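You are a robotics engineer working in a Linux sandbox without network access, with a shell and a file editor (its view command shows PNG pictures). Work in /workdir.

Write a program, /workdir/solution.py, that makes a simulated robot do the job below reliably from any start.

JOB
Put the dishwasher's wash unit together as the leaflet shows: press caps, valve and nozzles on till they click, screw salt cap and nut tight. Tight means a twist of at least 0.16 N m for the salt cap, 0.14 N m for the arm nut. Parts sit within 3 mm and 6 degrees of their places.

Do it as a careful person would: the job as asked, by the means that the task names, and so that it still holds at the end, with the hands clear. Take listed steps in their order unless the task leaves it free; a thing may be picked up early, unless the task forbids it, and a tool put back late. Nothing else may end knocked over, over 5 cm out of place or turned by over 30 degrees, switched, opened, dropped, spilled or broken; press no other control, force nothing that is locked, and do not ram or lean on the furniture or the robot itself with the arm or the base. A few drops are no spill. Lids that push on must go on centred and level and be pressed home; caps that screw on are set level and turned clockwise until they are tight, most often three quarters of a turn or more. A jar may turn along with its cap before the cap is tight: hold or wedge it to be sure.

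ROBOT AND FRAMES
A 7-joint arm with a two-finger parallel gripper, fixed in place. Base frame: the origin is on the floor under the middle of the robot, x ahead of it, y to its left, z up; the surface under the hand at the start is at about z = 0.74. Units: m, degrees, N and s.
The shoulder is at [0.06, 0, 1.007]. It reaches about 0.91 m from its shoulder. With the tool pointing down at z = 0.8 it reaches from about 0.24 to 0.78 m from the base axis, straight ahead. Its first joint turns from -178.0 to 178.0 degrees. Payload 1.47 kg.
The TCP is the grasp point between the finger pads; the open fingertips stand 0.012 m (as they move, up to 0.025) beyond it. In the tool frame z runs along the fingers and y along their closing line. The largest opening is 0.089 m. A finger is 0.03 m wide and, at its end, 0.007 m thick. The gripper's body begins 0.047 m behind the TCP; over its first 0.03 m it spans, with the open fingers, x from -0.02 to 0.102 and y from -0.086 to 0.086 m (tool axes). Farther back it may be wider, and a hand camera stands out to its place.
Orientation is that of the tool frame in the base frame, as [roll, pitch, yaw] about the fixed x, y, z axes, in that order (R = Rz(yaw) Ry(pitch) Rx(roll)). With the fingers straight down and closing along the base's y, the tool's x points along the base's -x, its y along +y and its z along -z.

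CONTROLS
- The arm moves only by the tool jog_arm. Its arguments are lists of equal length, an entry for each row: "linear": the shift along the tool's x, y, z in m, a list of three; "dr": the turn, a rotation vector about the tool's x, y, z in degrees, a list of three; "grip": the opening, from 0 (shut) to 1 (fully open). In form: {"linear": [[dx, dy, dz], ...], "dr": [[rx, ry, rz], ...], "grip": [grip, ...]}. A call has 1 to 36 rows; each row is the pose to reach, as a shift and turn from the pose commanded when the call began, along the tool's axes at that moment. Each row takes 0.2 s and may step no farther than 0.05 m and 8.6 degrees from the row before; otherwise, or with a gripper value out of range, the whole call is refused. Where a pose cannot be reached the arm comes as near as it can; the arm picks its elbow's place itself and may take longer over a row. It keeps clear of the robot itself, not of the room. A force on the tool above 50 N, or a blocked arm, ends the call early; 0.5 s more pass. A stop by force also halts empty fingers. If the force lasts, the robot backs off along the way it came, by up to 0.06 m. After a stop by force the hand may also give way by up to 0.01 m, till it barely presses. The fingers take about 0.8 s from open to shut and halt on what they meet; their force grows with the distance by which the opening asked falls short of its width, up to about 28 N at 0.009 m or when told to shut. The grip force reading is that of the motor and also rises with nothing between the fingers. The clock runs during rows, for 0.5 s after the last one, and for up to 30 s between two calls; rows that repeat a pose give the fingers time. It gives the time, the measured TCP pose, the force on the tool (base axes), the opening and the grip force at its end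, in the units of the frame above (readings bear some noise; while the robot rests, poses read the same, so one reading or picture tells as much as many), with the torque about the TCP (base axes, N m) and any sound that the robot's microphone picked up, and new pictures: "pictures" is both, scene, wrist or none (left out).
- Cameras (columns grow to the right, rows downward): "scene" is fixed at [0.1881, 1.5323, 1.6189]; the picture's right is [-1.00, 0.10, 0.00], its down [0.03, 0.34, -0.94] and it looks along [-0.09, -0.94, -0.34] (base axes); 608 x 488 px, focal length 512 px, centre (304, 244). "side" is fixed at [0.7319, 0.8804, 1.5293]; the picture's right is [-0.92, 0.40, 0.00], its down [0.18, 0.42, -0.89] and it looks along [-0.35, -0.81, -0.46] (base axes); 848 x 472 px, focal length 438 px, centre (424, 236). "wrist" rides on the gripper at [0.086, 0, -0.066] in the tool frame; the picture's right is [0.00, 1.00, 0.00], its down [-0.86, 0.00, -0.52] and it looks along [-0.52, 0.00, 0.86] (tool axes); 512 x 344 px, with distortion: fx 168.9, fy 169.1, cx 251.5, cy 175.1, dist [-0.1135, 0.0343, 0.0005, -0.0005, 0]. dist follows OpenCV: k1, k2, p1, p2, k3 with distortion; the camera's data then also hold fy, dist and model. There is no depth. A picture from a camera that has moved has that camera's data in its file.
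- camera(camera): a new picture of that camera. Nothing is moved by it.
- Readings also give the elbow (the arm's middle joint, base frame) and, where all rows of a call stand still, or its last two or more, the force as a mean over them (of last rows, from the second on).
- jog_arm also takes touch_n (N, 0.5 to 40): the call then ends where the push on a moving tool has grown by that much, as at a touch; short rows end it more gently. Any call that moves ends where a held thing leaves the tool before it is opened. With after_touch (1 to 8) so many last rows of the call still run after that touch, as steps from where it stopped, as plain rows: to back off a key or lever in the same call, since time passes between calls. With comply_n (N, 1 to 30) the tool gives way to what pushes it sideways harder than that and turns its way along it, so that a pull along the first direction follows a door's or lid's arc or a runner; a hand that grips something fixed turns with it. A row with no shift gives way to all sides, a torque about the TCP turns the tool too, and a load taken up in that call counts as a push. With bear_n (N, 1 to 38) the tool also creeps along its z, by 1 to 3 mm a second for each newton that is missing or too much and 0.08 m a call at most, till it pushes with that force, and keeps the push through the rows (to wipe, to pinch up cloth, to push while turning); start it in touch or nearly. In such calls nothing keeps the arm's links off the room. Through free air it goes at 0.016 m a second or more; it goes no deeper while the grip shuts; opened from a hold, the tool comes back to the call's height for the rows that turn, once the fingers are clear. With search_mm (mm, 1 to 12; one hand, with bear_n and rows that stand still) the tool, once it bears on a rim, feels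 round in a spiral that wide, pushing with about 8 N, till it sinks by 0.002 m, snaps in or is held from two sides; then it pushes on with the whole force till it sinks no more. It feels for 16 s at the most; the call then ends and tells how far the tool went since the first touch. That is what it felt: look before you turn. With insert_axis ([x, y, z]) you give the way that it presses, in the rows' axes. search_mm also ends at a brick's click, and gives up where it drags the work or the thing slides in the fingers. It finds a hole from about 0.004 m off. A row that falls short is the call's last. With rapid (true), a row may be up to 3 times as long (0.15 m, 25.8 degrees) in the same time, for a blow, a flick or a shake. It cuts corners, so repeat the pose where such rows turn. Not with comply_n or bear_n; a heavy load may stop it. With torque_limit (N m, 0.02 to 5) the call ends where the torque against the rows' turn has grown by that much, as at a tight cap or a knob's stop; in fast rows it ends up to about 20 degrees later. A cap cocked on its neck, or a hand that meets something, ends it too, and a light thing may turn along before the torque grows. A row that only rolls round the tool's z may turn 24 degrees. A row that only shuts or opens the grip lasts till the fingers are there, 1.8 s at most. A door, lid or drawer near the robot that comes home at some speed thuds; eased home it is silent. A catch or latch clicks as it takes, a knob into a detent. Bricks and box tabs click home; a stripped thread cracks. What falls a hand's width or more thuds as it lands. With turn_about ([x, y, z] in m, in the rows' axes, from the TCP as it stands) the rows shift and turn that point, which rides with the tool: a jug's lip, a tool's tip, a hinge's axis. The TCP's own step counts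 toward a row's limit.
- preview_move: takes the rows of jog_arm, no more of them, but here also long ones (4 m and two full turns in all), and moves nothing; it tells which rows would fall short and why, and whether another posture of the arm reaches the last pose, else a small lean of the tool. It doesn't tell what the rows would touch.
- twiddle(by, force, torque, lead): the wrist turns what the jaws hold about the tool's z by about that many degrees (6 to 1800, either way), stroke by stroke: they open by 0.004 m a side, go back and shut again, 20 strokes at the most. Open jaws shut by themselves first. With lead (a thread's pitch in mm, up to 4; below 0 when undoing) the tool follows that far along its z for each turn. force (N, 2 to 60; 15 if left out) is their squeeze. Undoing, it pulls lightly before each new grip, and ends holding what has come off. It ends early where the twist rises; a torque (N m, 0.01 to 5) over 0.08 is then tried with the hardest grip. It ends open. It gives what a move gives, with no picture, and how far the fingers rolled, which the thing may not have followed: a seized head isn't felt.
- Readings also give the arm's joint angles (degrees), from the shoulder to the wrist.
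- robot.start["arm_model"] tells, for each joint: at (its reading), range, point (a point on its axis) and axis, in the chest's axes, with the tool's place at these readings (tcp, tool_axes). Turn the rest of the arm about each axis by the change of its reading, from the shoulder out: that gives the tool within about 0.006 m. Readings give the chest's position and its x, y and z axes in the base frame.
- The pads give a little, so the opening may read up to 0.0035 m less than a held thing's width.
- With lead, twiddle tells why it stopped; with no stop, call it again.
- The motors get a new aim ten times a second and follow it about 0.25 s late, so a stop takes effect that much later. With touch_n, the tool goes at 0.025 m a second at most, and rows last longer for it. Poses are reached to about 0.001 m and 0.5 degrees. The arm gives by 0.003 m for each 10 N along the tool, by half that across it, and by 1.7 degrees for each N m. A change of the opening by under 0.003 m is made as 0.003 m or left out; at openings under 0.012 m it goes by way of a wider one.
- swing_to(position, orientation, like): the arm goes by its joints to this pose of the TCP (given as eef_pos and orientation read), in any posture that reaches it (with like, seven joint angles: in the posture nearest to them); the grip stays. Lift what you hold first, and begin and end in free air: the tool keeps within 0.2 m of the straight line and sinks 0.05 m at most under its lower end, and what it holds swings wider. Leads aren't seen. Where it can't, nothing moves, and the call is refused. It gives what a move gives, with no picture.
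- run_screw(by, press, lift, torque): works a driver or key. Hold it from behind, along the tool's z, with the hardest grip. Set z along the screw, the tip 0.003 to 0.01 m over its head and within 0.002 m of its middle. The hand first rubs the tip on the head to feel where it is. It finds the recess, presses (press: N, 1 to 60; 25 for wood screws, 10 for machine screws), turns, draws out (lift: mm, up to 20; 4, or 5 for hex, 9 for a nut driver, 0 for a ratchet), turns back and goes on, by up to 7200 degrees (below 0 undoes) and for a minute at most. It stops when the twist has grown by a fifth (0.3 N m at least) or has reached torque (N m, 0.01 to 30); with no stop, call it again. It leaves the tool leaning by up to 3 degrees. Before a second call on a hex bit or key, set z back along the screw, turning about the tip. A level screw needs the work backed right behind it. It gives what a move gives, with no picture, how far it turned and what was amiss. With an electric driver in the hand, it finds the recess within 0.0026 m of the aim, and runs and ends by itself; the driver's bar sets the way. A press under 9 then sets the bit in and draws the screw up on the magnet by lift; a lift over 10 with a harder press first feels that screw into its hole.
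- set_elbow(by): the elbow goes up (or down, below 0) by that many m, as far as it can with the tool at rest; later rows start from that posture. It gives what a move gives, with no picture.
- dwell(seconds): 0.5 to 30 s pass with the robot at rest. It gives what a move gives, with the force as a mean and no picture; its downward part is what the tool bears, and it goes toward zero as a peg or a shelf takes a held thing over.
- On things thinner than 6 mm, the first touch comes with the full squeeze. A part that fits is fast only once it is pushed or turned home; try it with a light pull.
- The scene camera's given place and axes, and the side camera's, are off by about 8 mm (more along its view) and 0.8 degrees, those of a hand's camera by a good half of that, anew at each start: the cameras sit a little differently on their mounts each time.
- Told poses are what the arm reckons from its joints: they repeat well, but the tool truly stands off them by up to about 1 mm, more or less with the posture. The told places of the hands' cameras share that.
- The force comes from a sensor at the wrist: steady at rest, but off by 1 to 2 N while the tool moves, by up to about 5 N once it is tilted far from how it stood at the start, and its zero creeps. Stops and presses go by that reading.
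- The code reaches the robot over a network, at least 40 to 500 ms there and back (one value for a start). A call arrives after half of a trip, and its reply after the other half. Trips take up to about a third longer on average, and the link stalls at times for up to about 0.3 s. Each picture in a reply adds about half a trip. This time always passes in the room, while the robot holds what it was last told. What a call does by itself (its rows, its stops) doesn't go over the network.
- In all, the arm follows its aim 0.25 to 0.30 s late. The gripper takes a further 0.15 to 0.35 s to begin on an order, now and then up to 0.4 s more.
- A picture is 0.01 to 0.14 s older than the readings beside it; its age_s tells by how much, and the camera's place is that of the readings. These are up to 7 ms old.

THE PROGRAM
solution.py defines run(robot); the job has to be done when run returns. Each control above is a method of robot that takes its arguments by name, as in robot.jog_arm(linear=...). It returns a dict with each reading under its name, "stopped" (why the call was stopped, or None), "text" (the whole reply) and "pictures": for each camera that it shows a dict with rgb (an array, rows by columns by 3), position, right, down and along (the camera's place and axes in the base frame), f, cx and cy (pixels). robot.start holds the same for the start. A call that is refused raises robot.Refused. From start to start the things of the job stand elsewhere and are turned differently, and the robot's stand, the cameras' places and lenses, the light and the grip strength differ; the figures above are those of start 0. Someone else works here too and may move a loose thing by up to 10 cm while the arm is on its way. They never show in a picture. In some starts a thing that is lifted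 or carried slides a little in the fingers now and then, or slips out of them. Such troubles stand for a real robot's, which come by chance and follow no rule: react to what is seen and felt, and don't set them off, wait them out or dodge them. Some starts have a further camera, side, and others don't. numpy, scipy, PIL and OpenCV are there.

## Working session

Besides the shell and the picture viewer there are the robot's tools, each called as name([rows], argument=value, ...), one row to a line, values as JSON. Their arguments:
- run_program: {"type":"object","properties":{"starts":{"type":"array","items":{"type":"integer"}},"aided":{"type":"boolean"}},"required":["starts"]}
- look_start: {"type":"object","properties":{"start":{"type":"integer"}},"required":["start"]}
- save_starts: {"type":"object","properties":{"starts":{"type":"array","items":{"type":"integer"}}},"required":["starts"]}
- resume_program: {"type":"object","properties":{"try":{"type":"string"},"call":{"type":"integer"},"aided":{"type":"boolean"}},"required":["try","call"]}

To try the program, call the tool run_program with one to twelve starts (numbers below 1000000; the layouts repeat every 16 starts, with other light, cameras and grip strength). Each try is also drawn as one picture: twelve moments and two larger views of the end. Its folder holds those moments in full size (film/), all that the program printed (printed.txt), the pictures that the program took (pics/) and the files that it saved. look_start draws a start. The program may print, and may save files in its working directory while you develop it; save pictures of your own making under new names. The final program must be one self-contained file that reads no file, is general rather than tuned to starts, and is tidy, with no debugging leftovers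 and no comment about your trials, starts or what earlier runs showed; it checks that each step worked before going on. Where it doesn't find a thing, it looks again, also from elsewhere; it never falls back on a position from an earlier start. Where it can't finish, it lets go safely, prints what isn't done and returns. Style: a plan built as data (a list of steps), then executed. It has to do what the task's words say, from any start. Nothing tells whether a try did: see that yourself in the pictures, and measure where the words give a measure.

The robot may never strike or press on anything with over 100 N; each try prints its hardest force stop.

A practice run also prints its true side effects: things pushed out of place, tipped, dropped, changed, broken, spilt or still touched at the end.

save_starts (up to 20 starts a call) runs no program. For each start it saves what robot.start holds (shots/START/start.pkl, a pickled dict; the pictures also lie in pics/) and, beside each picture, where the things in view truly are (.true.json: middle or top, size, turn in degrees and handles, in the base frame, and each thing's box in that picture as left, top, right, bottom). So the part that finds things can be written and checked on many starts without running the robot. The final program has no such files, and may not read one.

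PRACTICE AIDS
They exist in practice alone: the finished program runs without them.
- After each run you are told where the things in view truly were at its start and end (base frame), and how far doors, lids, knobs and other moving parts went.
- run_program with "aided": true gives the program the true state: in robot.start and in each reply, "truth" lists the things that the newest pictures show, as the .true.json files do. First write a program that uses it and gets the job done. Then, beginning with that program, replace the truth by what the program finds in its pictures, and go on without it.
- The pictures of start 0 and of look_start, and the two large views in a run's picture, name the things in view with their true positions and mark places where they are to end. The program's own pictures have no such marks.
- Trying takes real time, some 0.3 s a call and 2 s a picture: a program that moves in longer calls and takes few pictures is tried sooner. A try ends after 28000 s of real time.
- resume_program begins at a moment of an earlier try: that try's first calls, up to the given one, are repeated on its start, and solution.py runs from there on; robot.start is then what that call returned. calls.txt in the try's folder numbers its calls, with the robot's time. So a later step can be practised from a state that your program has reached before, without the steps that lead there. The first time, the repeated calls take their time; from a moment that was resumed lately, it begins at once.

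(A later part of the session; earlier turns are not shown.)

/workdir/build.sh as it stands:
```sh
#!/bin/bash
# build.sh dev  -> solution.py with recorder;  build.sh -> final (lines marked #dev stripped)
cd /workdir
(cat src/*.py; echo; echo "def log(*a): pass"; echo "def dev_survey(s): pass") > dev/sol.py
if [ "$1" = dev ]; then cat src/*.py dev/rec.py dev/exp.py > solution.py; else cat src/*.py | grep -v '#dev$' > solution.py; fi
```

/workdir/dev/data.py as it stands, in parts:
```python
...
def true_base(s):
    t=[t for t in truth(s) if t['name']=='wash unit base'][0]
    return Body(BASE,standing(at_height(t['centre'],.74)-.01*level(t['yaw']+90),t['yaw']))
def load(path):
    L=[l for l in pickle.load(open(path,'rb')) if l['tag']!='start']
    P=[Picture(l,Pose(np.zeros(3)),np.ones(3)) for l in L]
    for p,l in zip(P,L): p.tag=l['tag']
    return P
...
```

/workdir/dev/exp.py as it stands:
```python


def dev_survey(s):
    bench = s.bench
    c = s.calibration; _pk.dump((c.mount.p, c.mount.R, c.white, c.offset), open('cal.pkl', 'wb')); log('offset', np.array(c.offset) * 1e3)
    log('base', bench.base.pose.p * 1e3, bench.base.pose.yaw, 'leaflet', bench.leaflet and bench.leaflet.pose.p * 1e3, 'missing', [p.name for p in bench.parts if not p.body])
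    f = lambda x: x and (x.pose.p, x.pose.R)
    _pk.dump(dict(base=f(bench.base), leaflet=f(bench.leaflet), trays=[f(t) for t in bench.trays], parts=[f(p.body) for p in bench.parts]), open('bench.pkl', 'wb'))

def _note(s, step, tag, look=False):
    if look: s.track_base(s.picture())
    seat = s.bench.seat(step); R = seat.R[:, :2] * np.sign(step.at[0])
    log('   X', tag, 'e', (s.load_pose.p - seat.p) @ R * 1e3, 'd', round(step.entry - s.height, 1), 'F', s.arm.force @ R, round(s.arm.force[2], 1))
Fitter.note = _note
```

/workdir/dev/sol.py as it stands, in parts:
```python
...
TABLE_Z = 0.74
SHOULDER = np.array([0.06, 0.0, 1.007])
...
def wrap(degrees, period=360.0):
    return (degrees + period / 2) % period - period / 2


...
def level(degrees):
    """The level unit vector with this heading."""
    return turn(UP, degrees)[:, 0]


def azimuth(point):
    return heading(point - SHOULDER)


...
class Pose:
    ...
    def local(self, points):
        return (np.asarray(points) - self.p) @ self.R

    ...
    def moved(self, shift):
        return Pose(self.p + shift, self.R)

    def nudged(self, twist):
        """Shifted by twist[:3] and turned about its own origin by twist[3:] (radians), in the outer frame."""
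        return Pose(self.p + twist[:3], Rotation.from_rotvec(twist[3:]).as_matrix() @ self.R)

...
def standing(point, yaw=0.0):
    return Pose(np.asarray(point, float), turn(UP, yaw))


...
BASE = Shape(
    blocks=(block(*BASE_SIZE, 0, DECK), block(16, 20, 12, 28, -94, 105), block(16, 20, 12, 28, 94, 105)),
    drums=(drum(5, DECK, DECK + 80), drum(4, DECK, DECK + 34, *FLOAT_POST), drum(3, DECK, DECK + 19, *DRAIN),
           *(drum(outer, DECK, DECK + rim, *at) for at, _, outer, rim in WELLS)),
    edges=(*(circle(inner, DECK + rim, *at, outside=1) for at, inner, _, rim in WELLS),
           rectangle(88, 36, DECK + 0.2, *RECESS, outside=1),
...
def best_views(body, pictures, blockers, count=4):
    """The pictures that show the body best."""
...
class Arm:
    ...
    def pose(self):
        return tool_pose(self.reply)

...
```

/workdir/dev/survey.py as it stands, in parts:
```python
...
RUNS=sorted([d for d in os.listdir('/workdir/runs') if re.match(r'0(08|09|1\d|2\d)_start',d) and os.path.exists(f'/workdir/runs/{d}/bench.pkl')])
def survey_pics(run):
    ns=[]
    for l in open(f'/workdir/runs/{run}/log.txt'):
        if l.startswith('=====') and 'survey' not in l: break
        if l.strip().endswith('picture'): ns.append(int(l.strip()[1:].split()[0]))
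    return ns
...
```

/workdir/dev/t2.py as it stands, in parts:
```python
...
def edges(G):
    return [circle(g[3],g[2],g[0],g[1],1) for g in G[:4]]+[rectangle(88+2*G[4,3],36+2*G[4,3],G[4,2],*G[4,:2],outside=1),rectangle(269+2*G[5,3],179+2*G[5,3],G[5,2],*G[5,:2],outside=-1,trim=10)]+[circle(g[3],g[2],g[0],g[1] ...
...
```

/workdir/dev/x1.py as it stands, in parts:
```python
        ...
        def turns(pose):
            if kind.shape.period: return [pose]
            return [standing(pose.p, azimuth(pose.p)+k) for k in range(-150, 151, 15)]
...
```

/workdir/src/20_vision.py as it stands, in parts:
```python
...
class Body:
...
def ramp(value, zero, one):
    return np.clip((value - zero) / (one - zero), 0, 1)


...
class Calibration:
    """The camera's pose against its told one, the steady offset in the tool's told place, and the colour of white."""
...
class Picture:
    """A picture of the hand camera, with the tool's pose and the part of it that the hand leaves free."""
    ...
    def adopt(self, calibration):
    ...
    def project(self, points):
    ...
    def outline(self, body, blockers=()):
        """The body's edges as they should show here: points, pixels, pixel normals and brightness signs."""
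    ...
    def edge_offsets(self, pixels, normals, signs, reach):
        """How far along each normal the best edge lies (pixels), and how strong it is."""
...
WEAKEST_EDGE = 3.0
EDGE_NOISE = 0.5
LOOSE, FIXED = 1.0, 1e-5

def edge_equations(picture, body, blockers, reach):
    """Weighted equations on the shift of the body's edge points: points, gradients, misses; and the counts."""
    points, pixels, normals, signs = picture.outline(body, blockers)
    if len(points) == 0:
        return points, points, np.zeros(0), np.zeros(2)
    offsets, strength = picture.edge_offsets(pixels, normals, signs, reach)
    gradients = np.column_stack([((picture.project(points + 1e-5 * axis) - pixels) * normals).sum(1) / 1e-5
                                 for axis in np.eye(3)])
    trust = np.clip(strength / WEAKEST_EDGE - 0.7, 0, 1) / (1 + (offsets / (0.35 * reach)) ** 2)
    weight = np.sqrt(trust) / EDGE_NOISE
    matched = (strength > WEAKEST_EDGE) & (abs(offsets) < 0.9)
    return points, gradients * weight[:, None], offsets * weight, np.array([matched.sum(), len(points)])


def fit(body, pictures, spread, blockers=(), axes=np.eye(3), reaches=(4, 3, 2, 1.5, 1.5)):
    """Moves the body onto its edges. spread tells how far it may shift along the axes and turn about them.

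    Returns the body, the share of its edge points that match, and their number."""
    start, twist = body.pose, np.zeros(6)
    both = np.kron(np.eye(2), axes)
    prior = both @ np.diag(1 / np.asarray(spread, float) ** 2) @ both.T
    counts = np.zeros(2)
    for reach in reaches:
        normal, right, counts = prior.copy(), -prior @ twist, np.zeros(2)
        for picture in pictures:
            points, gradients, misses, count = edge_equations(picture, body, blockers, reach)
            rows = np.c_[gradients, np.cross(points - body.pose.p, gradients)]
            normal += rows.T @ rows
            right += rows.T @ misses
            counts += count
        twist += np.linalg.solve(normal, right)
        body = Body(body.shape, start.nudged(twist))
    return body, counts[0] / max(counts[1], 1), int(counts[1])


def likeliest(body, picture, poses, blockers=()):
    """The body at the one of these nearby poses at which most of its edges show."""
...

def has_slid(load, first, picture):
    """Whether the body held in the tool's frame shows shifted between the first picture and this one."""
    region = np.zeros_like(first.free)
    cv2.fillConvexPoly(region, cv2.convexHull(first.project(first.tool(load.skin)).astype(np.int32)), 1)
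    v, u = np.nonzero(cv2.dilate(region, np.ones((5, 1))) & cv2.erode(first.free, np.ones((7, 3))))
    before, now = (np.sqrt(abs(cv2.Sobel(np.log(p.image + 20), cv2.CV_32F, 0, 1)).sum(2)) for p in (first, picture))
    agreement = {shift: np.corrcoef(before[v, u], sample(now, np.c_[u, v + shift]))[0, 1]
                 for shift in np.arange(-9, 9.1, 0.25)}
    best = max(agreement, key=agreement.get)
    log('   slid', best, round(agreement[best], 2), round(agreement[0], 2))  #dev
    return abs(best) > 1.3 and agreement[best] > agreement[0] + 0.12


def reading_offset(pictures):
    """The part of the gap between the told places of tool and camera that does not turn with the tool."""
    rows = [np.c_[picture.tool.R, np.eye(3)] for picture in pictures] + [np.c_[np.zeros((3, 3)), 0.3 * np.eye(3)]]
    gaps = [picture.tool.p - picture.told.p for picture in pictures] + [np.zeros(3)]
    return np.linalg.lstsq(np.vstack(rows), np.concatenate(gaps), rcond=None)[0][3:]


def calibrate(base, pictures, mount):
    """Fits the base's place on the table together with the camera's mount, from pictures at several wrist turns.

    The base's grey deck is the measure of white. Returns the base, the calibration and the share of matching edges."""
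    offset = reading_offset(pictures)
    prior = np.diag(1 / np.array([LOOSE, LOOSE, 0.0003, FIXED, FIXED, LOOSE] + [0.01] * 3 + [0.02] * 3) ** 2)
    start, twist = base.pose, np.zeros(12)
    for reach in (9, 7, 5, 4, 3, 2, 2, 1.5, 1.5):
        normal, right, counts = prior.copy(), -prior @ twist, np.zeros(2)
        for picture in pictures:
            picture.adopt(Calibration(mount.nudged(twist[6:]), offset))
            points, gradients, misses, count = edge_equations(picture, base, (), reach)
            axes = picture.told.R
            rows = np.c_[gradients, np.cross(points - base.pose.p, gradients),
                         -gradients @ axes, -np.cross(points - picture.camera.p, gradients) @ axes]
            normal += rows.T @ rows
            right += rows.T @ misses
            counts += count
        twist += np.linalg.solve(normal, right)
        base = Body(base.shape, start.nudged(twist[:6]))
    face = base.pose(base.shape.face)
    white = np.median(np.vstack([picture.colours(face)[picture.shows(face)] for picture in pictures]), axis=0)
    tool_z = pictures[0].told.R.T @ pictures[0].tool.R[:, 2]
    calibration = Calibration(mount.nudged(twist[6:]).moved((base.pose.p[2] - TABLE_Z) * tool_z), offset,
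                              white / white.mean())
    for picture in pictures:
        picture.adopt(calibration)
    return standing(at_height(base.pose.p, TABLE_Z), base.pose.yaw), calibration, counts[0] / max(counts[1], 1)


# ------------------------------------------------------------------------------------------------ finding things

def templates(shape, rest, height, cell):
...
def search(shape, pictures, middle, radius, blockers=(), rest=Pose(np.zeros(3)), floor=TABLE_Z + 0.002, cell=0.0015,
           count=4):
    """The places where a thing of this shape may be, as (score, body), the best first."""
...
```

```bash
cd /workdir && mkdir -p old && cp -r src old/src011 && cat dev/survey.py dev/t32.py dev/view.py && ls runs | tr '\n' ' '
```

```text
from view import *
import re
RUNS=sorted([d for d in os.listdir('/workdir/runs') if re.match(r'0(08|09|1\d|2\d)_start',d) and os.path.exists(f'/workdir/runs/{d}/bench.pkl')])
def survey_pics(run):
    ns=[]
    for l in open(f'/workdir/runs/{run}/log.txt'):
        if l.startswith('=====') and 'survey' not in l: break
        if l.strip().endswith('picture'): ns.append(int(l.strip()[1:].split()[0]))
    return ns
def bench_of(run):
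    d=pickle.load(open(f'/workdir/runs/{run}/bench.pkl','rb'));b=Bench()
    b.base=Body(BASE,Pose(*d['base']));b.trays=[Body(TRAY,Pose(*t)) for t in d['trays']];b.leaflet=d['leaflet'] and Body(LEAFLET,Pose(*d['leaflet']));return b
def tname(t): return {'bare spray arm':'spray arm'}.get(t['name'],t['name'])
from survey import *
for run in [r for r in RUNS if r.startswith('011')]:
    ns=survey_pics(run);b=bench_of(run).base
    p,R,w,o=pickle.load(open(f'/workdir/runs/{run}/cal.pkl','rb'))
    print(run,'mount',p*1e3,Rotation.from_matrix(R).as_rotvec(degrees=True),'offset',np.array(o)*1e3,len(ns))
    if run[-2:] in('17','18','24'):
      for n in ns:
        P=pic(run,n);b2,m,c=fit(b,[P],(0.004,0.004,0.001,FIXED,FIXED,0.03))
        print('   ',n,P.tool.p,round(wrist_turn(P.tool)),round(180-P.tool.lean),(b2.pose.p-b.pose.p)*1e3,round(wrap(b2.pose.yaw-b.pose.yaw),2),round(m,2),c)
from data import *
import os
def pic(run,n):
    d=f'/workdir/runs/{run}/';p,R,w,*o=pickle.load(open(d+'cal.pkl','rb'))
    r=pickle.load(open(d+f'p{n:04d}.pkl','rb'));P=Picture(r,Calibration(Pose(p,R),o[0] if o else (0,0,0),w));P.reply=r;P.raw=r['pictures']['wrist']['rgb'];return P
def crop(P,at=None,half=48,k=5,bodies=(),label=''):
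    u,v=P.project(P.tool([0,0,.025]) if at is None else at).round().astype(int)
    u=np.clip(u,half,512-half);v=np.clip(v,half,344-half)
    im=cv2.resize(P.raw[v-half:v+half,u-half:u+half,::-1],None,fx=k,fy=k,interpolation=cv2.INTER_CUBIC)
    for b in bodies:
        for a,c in P.outline(b)[1]: cv2.circle(im,(int(round((a-u+half+.5)*k-.5)),int(round((c-v+half+.5)*k-.5))),1,(255,0,255),-1)
    cv2.putText(im,str(label),(3,14),0,.5,(0,255,255),1);return im
def sheet(ims,cols,name='a'):
    ims=list(ims);ims+=[ims[0]*0]*(-len(ims)%cols)
    cv2.imwrite(f'/workdir/pics/{name}.png',np.vstack([np.hstack(ims[i:i+cols]) for i in range(0,len(ims),cols)]))
if __name__=='__main__':
    run=sys.argv[1];ns=[int(x) for x in sys.argv[3:]]
    if sys.argv[2]=='full': sheet([cv2.putText(pic(run,n).raw[:300,:,::-1].copy(),str(n),(3,14),0,.5,(0,255,255),1) for n in ns],min(3,len(ns)))
    else: sheet([crop(pic(run,n),half=int(sys.argv[2]),k=max(2,160//int(sys.argv[2])),label=n) for n in ns],min(4,len(ns)))
003_start96 004_start96 005_start96 006_start0 006_start1 006_start13 006_start6 006_start7 006_start9 007_start96 008_start10 008_start11 008_start12 008_start14 008_start15 008_start16 008_start2 008_start3 008_start4 008_start5 008_start8 008_start9 009_start0 009_start1 009_start10 009_start12 009_start15 009_start2 009_start3 009_start4 009_start5 009_start6 009_start7 009_start9 010_start10 010_start12 010_start15 010_start2 010_start4 010_start7 011_start17 011_start18 011_start19 011_start20 011_start21 011_start22 011_start23 011_start24 011_start29 011_start30 011_start31 011_start32 # NOTES (wash unit)
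```

```bash
cd /workdir && cat dev/data.py && ./build.sh dev && cd dev && python3 - <<'E'
from survey import *
for run in RUNS:
    ns=survey_pics(run)
    zs=[round(pickle.load(open(f'/workdir/runs/{run}/p{n:04d}.pkl','rb'))['pictures']['wrist']['position'][2],2) for n in ns]
    print(run,''.join('F' if z>1.08 else 'n' if abs(z-.985)<.007 else '.' for z in zs))
E
```

```text
import pickle,glob,json,sys
sys.path.insert(0,'/workdir/dev')
from sol import *
np.set_printoptions(precision=2,suppress=True,linewidth=170)
def truth(s):
    d={}
    for f in glob.glob(f'/workdir/shots/{s%16}/pics/*.true.json'):
        for t in json.load(open(f))['things']: d[(t['name'],tuple(t['centre']))]=t
    return list(d.values())
def true_base(s):
    t=[t for t in truth(s) if t['name']=='wash unit base'][0]
    return Body(BASE,standing(at_height(t['centre'],.74)-.01*level(t['yaw']+90),t['yaw']))
def load(path):
    L=[l for l in pickle.load(open(path,'rb')) if l['tag']!='start']
    P=[Picture(l,Pose(np.zeros(3)),np.ones(3)) for l in L]
    for p,l in zip(P,L): p.tag=l['tag']
    return P
def draw(p,bodies,k=2,blockers=()):
    im=cv2.resize(p.image[:,:,::-1].clip(0,255).astype(np.uint8),None,fx=k,fy=k,interpolation=2)
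    cs,_=cv2.findContours(cv2.resize(p.free,None,fx=k,fy=k),cv2.RETR_LIST,1);cv2.drawContours(im,cs,-1,(255,255,0),1)
    for b in bodies:
        for u,v in p.outline(b,blockers)[1]: cv2.circle(im,(int(round((u+.5)*k-.5)),int(round((v+.5)*k-.5))),0 if k<4 else 1,(255,0,255),-1)
    return im
SETS=[(int(f.split('start')[1].split('/')[0]),f) for f in sorted(glob.glob('/workdir/runs/006_*/log.pkl'))]

def calibrated(s,f):
    P=load(f);cal=[p for p in P if p.tag=='cal']
    b,m,q=calibrate(true_base(s),cal,Pose(np.zeros(3)))
    for p in P:p.remount(m)
    b,m,q=calibrate(b,[p for p in P if p.tag in('cal','find')],m)
    w=np.median(np.vstack([p.colours(b.pose(BASE.face)) for p in cal]),0);w/=w.mean()
    for p in P:p.remount(m);p.white=w
    return P,b
008_start10 FFFFFFnnnnnnnnnnnn
008_start11 FFFFFFnnnnnnnnnnnn
008_start12 FFFFFFnnnnnnnnnnnn
008_start14 FFFFFFnnnnnnnnnnnn
008_start15 FFFFFFnnnnnnnnnnnn
008_start16 FFFFFFFnnnnnnnnnnnn
008_start2 FFFFFFnnnnnnnnnnnn
008_start3 FFFFFFnnnnnnnnnnnn
008_start8 FFFFFFnnnnnnnnnnnn
008_start9 FFFFFFnnnnnnnnnnnn
009_start0 FFFFFFFnnnnnnnnnnnn
009_start1 FFFFFFnnnnnnnnnnnn
009_start10 FFFFFFnnnnnnnnnnnn
009_start12 FFFFFFnnnnnnnnnnnn
009_start15 FFFFFFnnnnnnnnnnnn
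009_start2 FFFFFFnnnnnnnnnnnn
009_start3 FFFFFFnnnnnnnnnnnn
009_start4 FFFFFFFnnnnnnnnnnnn
009_start5 FFFFFFnnnnnnnnnnnn
009_start6 FFFFFFnnnnnnnnnnnn
009_start7 FFFFFFnnnnnnnnnnnn
009_start9 FFFFFFnnnnnnnnnnnn
010_start10 FFFFFFnnnnnnnnnnnn
010_start12 FFFFFFnnnnnnnnnnnn
010_start15 FFFFFFnnnnnnnnnnnn
010_start2 FFFFFFnnnnnnnnnnnn
010_start4 FFFFFFFnnnnnnnnnnnn
010_start7 FFFFFFnnnnnnnnnnnn
011_start17 FFFFFFnnnnnnnnnnnn
011_start18 FFFFFFnnnnFFFFFFnnnnnnnnnnnn
011_start19 FFFFFFnnnnnnnnnnnnnnnnnnnnnnnnnnnnnnnn
011_start20 FFFFFFnnnnnnnnnnnn
011_start21 FFFFFFnnnnnnnnnnnn
011_start22 FFFFFFnnnnnnnnnnnn
011_start23 FFFFFFFFFFFFFFFFFnnnnnnnnnnnn
011_start24 FFFFFFnnnnFFFFFFnnnnnnnnnnnn
011_start29 FFFFFFnnnnnnnnnnnn
011_start30 FFFFFFFFnnnnnnnnnnnn
011_start31 FFFFFFnnnnnnnnnnnn
011_start32 FFFFFFFnnnnnnnnnnnn
```

```bash
cd /workdir && python3 - <<'E'
import re
p='src/20_vision.py'
s=open(p).read()
old=s[s.index("def edge_equations("):s.index("def fit(body")]
new='''def pixel_gradients(picture, points, normals):
    """How fast the points move along their normals in the picture as they are shifted (pixels a metre)."""
    pixels = picture.project(points)
    return np.column_stack([((picture.project(points + 1e-5 * axis) - pixels) * normals).sum(1) / 1e-5
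                            for axis in np.eye(3)])


def edge_equations(picture, body, blockers, reach):
    """Weighted equations on the shift of the body's edge points: points, gradients, misses; and the counts."""
    points, pixels, normals, signs = picture.outline(body, blockers)
    if len(points) == 0:
        return points, points, np.zeros(0), np.zeros(2)
    offsets, strength = picture.edge_offsets(pixels, normals, signs, reach)
    trust = np.clip(strength / WEAKEST_EDGE - 0.7, 0, 1) / (1 + (offsets / (0.35 * reach)) ** 2)
    weight = np.sqrt(trust) / EDGE_NOISE
    matched = (strength > WEAKEST_EDGE) & (abs(offsets) < 0.9)
    gradients = pixel_gradients(picture, points, normals)
    return points, gradients * weight[:, None], offsets * weight, np.array([matched.sum(), len(points)])


'''
s=s.replace(old,new)
s=s.replace('''def has_slid(''','''def sight(body, picture, blockers=(), rise=0.001):
    """Fits a large body that may stand a centimetre off its pose, in several ways if need be; returns the best fit."""
    spread = (0.005, 0.005, rise, FIXED, FIXED, 0.03)
    found = [fit(body, [picture], spread, blockers)]
    if found[0][1] < 0.9:
        steps = np.arange(-0.012, 0.0121, 0.001)
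        poses = [body.pose.moved((x, y, z)) for x in steps for y in steps for z in (-rise, 0, rise)]
        found.append(fit(likeliest(body, picture, poses, blockers), [picture], spread, blockers))
        found.append(fit(body, [picture], spread, blockers, reaches=(12, 9, 6, 4, 3, 2, 1.5, 1.5)))
    return max(found, key=lambda entry: entry[1])


def has_slid(''')
old=s[s.index("def calibrate("):s.index("    face = base.pose(base.shape.face)\n    white")]
new='''def calibrate(base, pictures, mount):
    """Fits the base's place on the table together with the camera's mount, from pictures at several wrist turns.

    The first rounds go by where the base is sighted in each picture alone, the last ones by its edges. Its grey deck
    is the measure of white. Returns the base's pose, the calibration and the share of matching edges."""
    offset, sightings = reading_offset(pictures), []
    for picture in pictures:
        picture.adopt(Calibration(mount, offset))
        seen, match, _ = sight(base, picture, rise=0.008)
        points, pixels, normals, _ = picture.outline(seen)
        sightings.append((seen.pose.local(points), pixels, normals, ramp(match, 0.55, 0.95) ** 2 / EDGE_NOISE))
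    prior = np.diag(1 / np.array([LOOSE, LOOSE, 0.0003, FIXED, FIXED, LOOSE] + [0.01] * 3 + [0.02] * 3) ** 2)
    start, twist = base.pose, np.zeros(12)
    for reach in (None, None, 3, 2, 2, 1.5, 1.5):
        normal, right, counts = prior.copy(), -prior @ twist, np.zeros(2)
        for picture, (marks, pixels, normals, weight) in zip(pictures, sightings):
            picture.adopt(Calibration(mount.nudged(twist[6:]), offset))
            if reach:
                points, gradients, misses, count = edge_equations(picture, base, (), reach)
                counts += count
            else:
                points = base.pose(marks)
                gradients = weight * pixel_gradients(picture, points, normals)
                misses = weight * ((pixels - picture.project(points)) * normals).sum(1)
            axes = picture.told.R
            rows = np.c_[gradients, np.cross(points - base.pose.p, gradients),
                         -gradients @ axes, -np.cross(points - picture.camera.p, gradients) @ axes]
            normal += rows.T @ rows
            right += rows.T @ misses
        twist += np.linalg.solve(normal, right)
        base = Body(base.shape, start.nudged(twist[:6]))
'''
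s=s.replace(old,new)
open(p,'w').write(s)
E
./build.sh dev && cat > dev/t35.py <<'E'
from survey import *
import time
rng=np.random.default_rng(int(sys.argv[1])); extra=float(sys.argv[2])
def raw(run,n): return pickle.load(open(f'/workdir/runs/{run}/p{n:04d}.pkl','rb'))
for run in RUNS[int(sys.argv[3])::2]:
    R=[raw(run,n) for n in survey_pics(run)]
    k=next(i for i,r in enumerate(R) if r['pictures']['wrist']['position'][2]<1.08)
    m0=Pose(np.zeros(3)).nudged(extra*np.r_[rng.normal(size=3)*[.003,.003,.006],rng.normal(size=3)*.007])
    P=[Picture(r,Calibration(m0)) for r in R[:k+4]]
    t=time.time()
    first=P[:k-5] if run!='011_start23' else P[:2]
    found=search(BASE,first,SHOULDER+0.3*level(azimuth(first[0].tool.p)),0.7,floor=TABLE_Z,cell=0.004,count=3)
    base=found[0][1];far,near=P[k-5:k],P[k:k+4]
    tb=true_base(int(run.split('start')[1]))
    e0=(base.pose.p-tb.pose.p)*1e3
    base.pose,c,m1=calibrate(base,far,m0)
    e1=(base.pose.p-tb.pose.p)*1e3
    base.pose,c,m2=calibrate(base,far+near,c.mount)
    res=np.array([(fit(base,[p],(0.004,0.004,0.001,FIXED,FIXED,0.03))[0].pose.p-base.pose.p)*1e3 for p in near])
    print(run,'find %.2f'%found[0][0],e0.round(0),'m1 %.2f'%m1,e1.round(0)[:2],'m2 %.2f'%m2,((base.pose.p-tb.pose.p)*1e3)[:2].round(1),'res %.2f'%abs(res[:,:2]).max(),'mount',(c.mount.p*1e3).round(1),'%.1fs'%(time.time()-t))
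E
cd dev && (OMP_NUM_THREADS=1 python3 t35.py 0 0 0 > /tmp/a & OMP_NUM_THREADS=1 python3 t35.py 0 0 1 > /tmp/b; wait; sort /tmp/a /tmp/b)
```

```text
008_start10 find 0.98 [ 2. -3. -2.] m1 0.99 [ 5. -3.] m2 0.98 [-0.3  0.1] res 0.15 mount [-2.  -0.1  0.4] 2.6s
008_start11 find 0.93 [4. 6. 4.] m1 0.95 [-2.  3.] m2 0.96 [-0.3  0.3] res 0.15 mount [3.4 3.  2.5] 2.7s
008_start12 find 1.00 [-3.  1. -6.] m1 0.98 [-1.  4.] m2 0.98 [0.5 0.8] res 0.23 mount [ 4.  -4.4 -4.6] 2.3s
008_start14 find 0.91 [-5. -2. -4.] m1 0.97 [ 4. -4.] m2 0.99 [ 0.  -0.4] res 0.18 mount [ 1.5 -2.4 -4.7] 2.6s
008_start15 find 0.98 [-1.  8. -4.] m1 0.99 [-1.  2.] m2 0.99 [-0.1  0.2] res 0.17 mount [ 4.8  0.5 -1.5] 2.2s
008_start16 find 0.99 [ 0.  0. -4.] m1 0.98 [2. 5.] m2 0.98 [-0.  -0.2] res 0.05 mount [ 0.3 -1.1 -3.5] 2.7s
008_start2 find 0.93 [-2. -3. -1.] m1 0.98 [ 5. -4.] m2 0.98 [-0.   0.3] res 0.18 mount [ 0.3 -2.1 -1.1] 2.5s
008_start3 find 0.99 [ 7. -5.  2.] m1 0.98 [ 5. -2.] m2 0.98 [1.2 0.2] res 0.14 mount [-3.7 -0.3  1. ] 2.5s
008_start8 find 1.00 [5. 3. 4.] m1 0.99 [-0.  2.] m2 0.98 [0.1 0.1] res 0.21 mount [0.  3.2 6.9] 2.4s
008_start9 find 1.00 [3. 1. 1.] m1 0.99 [ 7. -5.] m2 0.99 [-0.7  0.1] res 0.15 mount [0.4 3.  5.9] 2.8s
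009_start0 find 0.86 [  1.  -1. -14.] m1 0.96 [1. 0.] m2 0.97 [0.1 0.3] res 0.11 mount [ -2.4   3.6 -12.3] 2.1s
009_start1 find 1.00 [2. 1. 5.] m1 0.98 [3. 0.] m2 0.98 [0.7 0.2] res 0.17 mount [ 3.4 -1.2 -0.6] 2.2s
009_start10 find 1.00 [ 2. -4. -2.] m1 0.98 [ 5. -2.] m2 0.98 [-0.5  0.1] res 0.20 mount [-1.8 -0.3  1.2] 2.7s
009_start12 find 0.99 [-3.  1. -6.] m1 0.99 [0. 3.] m2 0.99 [0.6 1.1] res 0.10 mount [ 3.9 -4.1 -4.8] 2.1s
009_start15 find 0.99 [-1.  7. -4.] m1 0.99 [-2.  3.] m2 0.99 [-0.   0.2] res 0.22 mount [ 4.9  0.7 -1.9] 2.4s
009_start2 find 0.93 [-2. -3. -1.] m1 0.98 [-3.  5.] m2 0.98 [0.  0.3] res 0.13 mount [ 0.2 -1.9 -1.1] 2.4s
009_start3 find 0.99 [ 6. -5.  1.] m1 0.98 [2. 1.] m2 0.99 [1.1 0.2] res 0.36 mount [-3.7 -0.   0.6] 2.1s
009_start4 find 0.93 [-4. -7. -5.] m1 0.98 [ 3. -2.] m2 0.98 [-1.5  1.2] res 0.10 mount [-5.1 -1.3 -4.4] 2.7s
009_start5 find 0.62 [-1. 15.  3.] m1 0.99 [-4.  6.] m2 0.99 [-0.1 -0.1] res 0.21 mount [ 6.  -2.9  9.2] 3.2s
009_start6 find 0.97 [12.  3.  0.] m1 1.00 [2. 0.] m2 0.99 [0.8 0.6] res 0.17 mount [ 0.3  8.3 -0.1] 2.7s
009_start7 find 0.99 [-1.  2. -0.] m1 0.98 [ 3. -1.] m2 0.98 [ 0.3 -0.5] res 0.04 mount [2.6 4.4 0.5] 2.3s
009_start9 find 1.00 [3. 1. 1.] m1 0.99 [ 5. -3.] m2 0.99 [-0.7  0. ] res 0.22 mount [0.4 3.2 5.9] 2.8s
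010_start10 find 0.99 [ 2. -4. -2.] m1 0.99 [-2.  4.] m2 0.98 [-0.5  0. ] res 0.33 mount [-1.8 -0.2  0.7] 2.5s
010_start12 find 0.99 [-3.  1. -6.] m1 0.98 [-3.  7.] m2 0.98 [0.5 1.1] res 0.13 mount [ 3.9 -4.4 -4.7] 2.5s
010_start15 find 0.99 [-1.  7. -5.] m1 0.99 [0. 1.] m2 0.99 [0.  0.2] res 0.17 mount [ 4.8  0.7 -2. ] 2.3s
010_start2 find 0.93 [-2. -3. -1.] m1 0.98 [1. 0.] m2 0.98 [0.  0.4] res 0.13 mount [ 0.2 -2.  -1.1] 2.1s
010_start4 find 0.94 [-4. -7. -5.] m1 0.98 [-1.  2.] m2 0.98 [-1.5  1.2] res 0.08 mount [-4.7 -1.  -4.7] 2.3s
010_start7 find 1.00 [-1.  2. -0.] m1 0.98 [-2.  3.] m2 0.98 [ 0.3 -0.5] res 0.06 mount [2.6 4.4 0.5] 2.5s
011_start17 find 1.00 [ 1. -0. -5.] m1 0.98 [ 9. -4.] m2 0.99 [-0.1  0.4] res 0.23 mount [-0.3  1.9 -4.4] 2.7s
011_start18 find 0.97 [ -1.   7. -10.] m1 0.97 [-6.  9.] m2 0.98 [0.3 0.5] res 0.17 mount [ 4.   1.7 -8.5] 2.7s
011_start19 find 0.99 [-1.  0. -2.] m1 0.98 [-0.  2.] m2 0.98 [ 0.7 -0. ] res 0.13 mount [1.8 2.  0.8] 2.1s
011_start20 find 0.81 [-2. -1. -0.] m1 0.89 [ 3. -1.] m2 0.92 [-0.1  0.3] res 0.21 mount [-1.1 -0.1  0.3] 2.8s
011_start21 find 0.99 [ 7.  1. -1.] m1 0.99 [2. 0.] m2 0.99 [1.4 0.9] res 0.19 mount [-0.2  3.1  0.5] 2.2s
011_start22 find 0.98 [ -4.  -0. -12.] m1 0.98 [ 5. -2.] m2 0.99 [-0.5 -0.1] res 0.15 mount [ 1.5  3.9 -9.9] 2.8s
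011_start23 find 0.44 [ 4. -5. 12.] m1 1.00 [1. 1.] m2 0.99 [-0.4  0.4] res 0.18 mount [-0.2 -0.5 18.3] 2.8s
011_start24 find 0.60 [-1.  3. -4.] m1 0.59 [-2.  2.] m2 0.58 [-0.  -0.5] res 0.36 mount [ 1.7  3.4 -4. ] 4.1s
011_start29 find 1.00 [-1.  1. -3.] m1 1.00 [ 4. -4.] m2 0.99 [-0.9  0.7] res 0.18 mount [ 1.6 -1.1 -1.6] 2.6s
011_start30 find 1.00 [ 0. -3.  4.] m1 0.99 [0. 1.] m2 0.99 [-0.1  0.3] res 0.16 mount [-1.7  1.4  3. ] 2.2s
011_start31 find 0.95 [-4. -3. -1.] m1 0.94 [3. 0.] m2 0.96 [-0.1  0.6] res 0.21 mount [-1.5 -4.2 -0.5] 2.6s
011_start32 find 0.98 [ -4.  -1. -13.] m1 0.97 [0. 0.] m2 0.98 [-0.3  0.1] res 0.12 mount [  0.4  -3.7 -12.6] 2.2s
```

```bash
cd /workdir/dev && cat > t36.py <<'E'
from survey import *
def raw(run,n): return pickle.load(open(f'/workdir/runs/{run}/p{n:04d}.pkl','rb'))
for run in ['011_start24','011_start23','009_start5','011_start20','011_start30']:
    R=[raw(run,n) for n in survey_pics(run)]
    tb=true_base(int(run.split('start')[1]))
    for k in (1,2,3):
        P=[Picture(r,Calibration()) for r in R[:k]]
        found=search(BASE,P,SHOULDER+0.3*level(azimuth(P[0].tool.p)),0.7,floor=TABLE_Z,cell=0.004,count=3)
        for sc,b in found[:2]:
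            out=[]
            for flip in (0,180):
                bb=Body(BASE,b.pose@standing((0,0,0),flip))
                pv=best_views(bb,P,(),1)[0]
                s,m,c=sight(bb,pv,rise=0.01)
                out.append((round(m,2),c,round(wrap(s.pose.yaw-tb.pose.yaw)),((s.pose.p-tb.pose.p)*1e3).round()))
            print(run,k,round(sc,2),out)
E
python3 t36.py
```

```text
011_start24 1 0.6 [(np.float64(0.62), 230, 180, array([-1.,  3., -4.])), (np.float64(1.0), 203, 0, array([-0.,  3., -5.]))]
011_start24 1 0.34 [(np.float64(0.45), 254, -90, array([ 67.,   0., -10.])), (np.float64(0.44), 225, 90, array([ 67.,   0., -10.]))]
011_start24 2 1.0 [(np.float64(1.0), 203, 0, array([-0.,  3., -5.])), (np.float64(0.62), 230, 180, array([-1.,  3., -4.]))]
011_start24 2 0.3 [(np.float64(0.46), 254, -90, array([ 68.,  -0., -11.])), (np.float64(0.43), 226, 90, array([ 68.,   0., -11.]))]
011_start24 3 0.99 [(np.float64(1.0), 283, 0, array([-1.,  3., -4.])), (np.float64(0.56), 289, 180, array([-1.,  3., -4.]))]
011_start24 3 0.2 [(np.float64(0.34), 338, 90, array([ 52., -10., -10.])), (np.float64(0.4), 352, -88, array([58.,  3.,  9.]))]
011_start23 1 0.44 [(np.float64(1.0), 377, 0, array([ 0.,  0., 17.])), (np.float64(0.55), 375, -180, array([ 0.,  0., 17.]))]
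011_start23 1 0.41 [(np.float64(0.38), 265, 0, array([-21., -66.,  17.])), (np.float64(0.43), 244, -180, array([-22., -68.,  18.]))]
011_start23 2 0.44 [(np.float64(1.0), 377, 0, array([ 0.,  0., 17.])), (np.float64(0.55), 375, -180, array([ 0.,  0., 17.]))]
011_start23 2 0.41 [(np.float64(0.38), 265, 0, array([-21., -66.,  17.])), (np.float64(0.43), 244, -180, array([-22., -68.,  18.]))]
011_start23 3 0.39 [(np.float64(1.0), 414, 0, array([-1.,  1., 17.])), (np.float64(0.63), 414, -180, array([-1.,  1., 17.]))]
011_start23 3 0.35 [(np.float64(0.36), 206, 153, array([-1033.,  -200.,    10.])), (np.float64(0.32), 229, -27, array([-1033.,  -200.,    10.]))]
009_start5 1 0.62 [(np.float64(1.0), 135, 0, array([-3.,  5.,  5.])), (np.float64(0.67), 138, -179, array([-4., 15., -4.]))]
009_start5 1 0.23 [(np.float64(0.33), 260, -6, array([ 78., -42.,   0.])), (np.float64(0.33), 275, 176, array([ 68., -20., -20.]))]
009_start5 2 0.99 [(np.float64(0.98), 178, 1, array([-3.,  5.,  6.])), (np.float64(0.6), 177, -179, array([-3.,  4.,  7.]))]
009_start5 2 0.17 [(np.float64(0.32), 301, 3, array([ 83., -54.,  -9.])), (np.float64(0.32), 310, -179, array([ 71., -46.,  -9.]))]
009_start5 3 0.98 [(np.float64(1.0), 304, 1, array([-4.,  4.,  6.])), (np.float64(0.59), 298, -180, array([-4.,  3.,  6.]))]
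009_start5 3 0.23 [(np.float64(0.29), 338, 135, array([197., 331., -13.])), (np.float64(0.29), 304, -45, array([201., 307.,  17.]))]
011_start20 1 0.81 [(np.float64(0.78), 238, 0, array([-2., -1., -0.])), (np.float64(0.69), 220, -180, array([-1., -1.,  1.]))]
011_start20 1 0.28 [(np.float64(0.32), 414, -12, array([ 249., -250.,  -21.])), (np.float64(0.35), 414, 168, array([ 250., -249.,  -23.]))]
011_start20 2 0.85 [(np.float64(0.79), 238, 0, array([-2., -1., -0.])), (np.float64(0.68), 220, -180, array([-1., -1.,  1.]))]
011_start20 2 0.25 [(np.float64(0.32), 414, -12, array([ 249., -250.,  -21.])), (np.float64(0.35), 414, 168, array([ 250., -249.,  -23.]))]
011_start20 3 0.84 [(np.float64(0.92), 301, 0, array([-1.,  0., -1.])), (np.float64(0.54), 286, -180, array([-0.,  0., -1.]))]
011_start20 3 0.25 [(np.float64(0.39), 323, -89, array([-15.,  81., -39.])), (np.float64(0.37), 330, 91, array([-15.,  80., -36.]))]
011_start30 1 0.36 [(np.float64(0.43), 188, 171, array([238., 294.,  10.])), (np.float64(0.49), 185, -10, array([252., 291.,   1.]))]
011_start30 1 0.23 [(np.float64(0.46), 264, 171, array([187., 370.,   6.])), (np.float64(0.37), 246, -9, array([192., 371.,   1.]))]
011_start30 2 0.3 [(np.float64(0.33), 283, -2, array([-975.,  -42.,   19.])), (np.float64(0.31), 286, 178, array([-981.,  -49.,   10.]))]
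011_start30 2 0.23 [(np.float64(0.46), 264, 171, array([187., 370.,   6.])), (np.float64(0.37), 246, -9, array([192., 371.,   1.]))]
011_start30 3 1.0 [(np.float64(1.0), 343, 0, array([ 0., -3.,  4.])), (np.float64(0.65), 319, -180, array([ 0., -3.,  5.]))]
011_start30 3 0.41 [(np.float64(0.44), 341, 180, array([-29.,  25.,   4.])), (np.float64(0.43), 348, 0, array([-27.,  24.,   5.]))]
```

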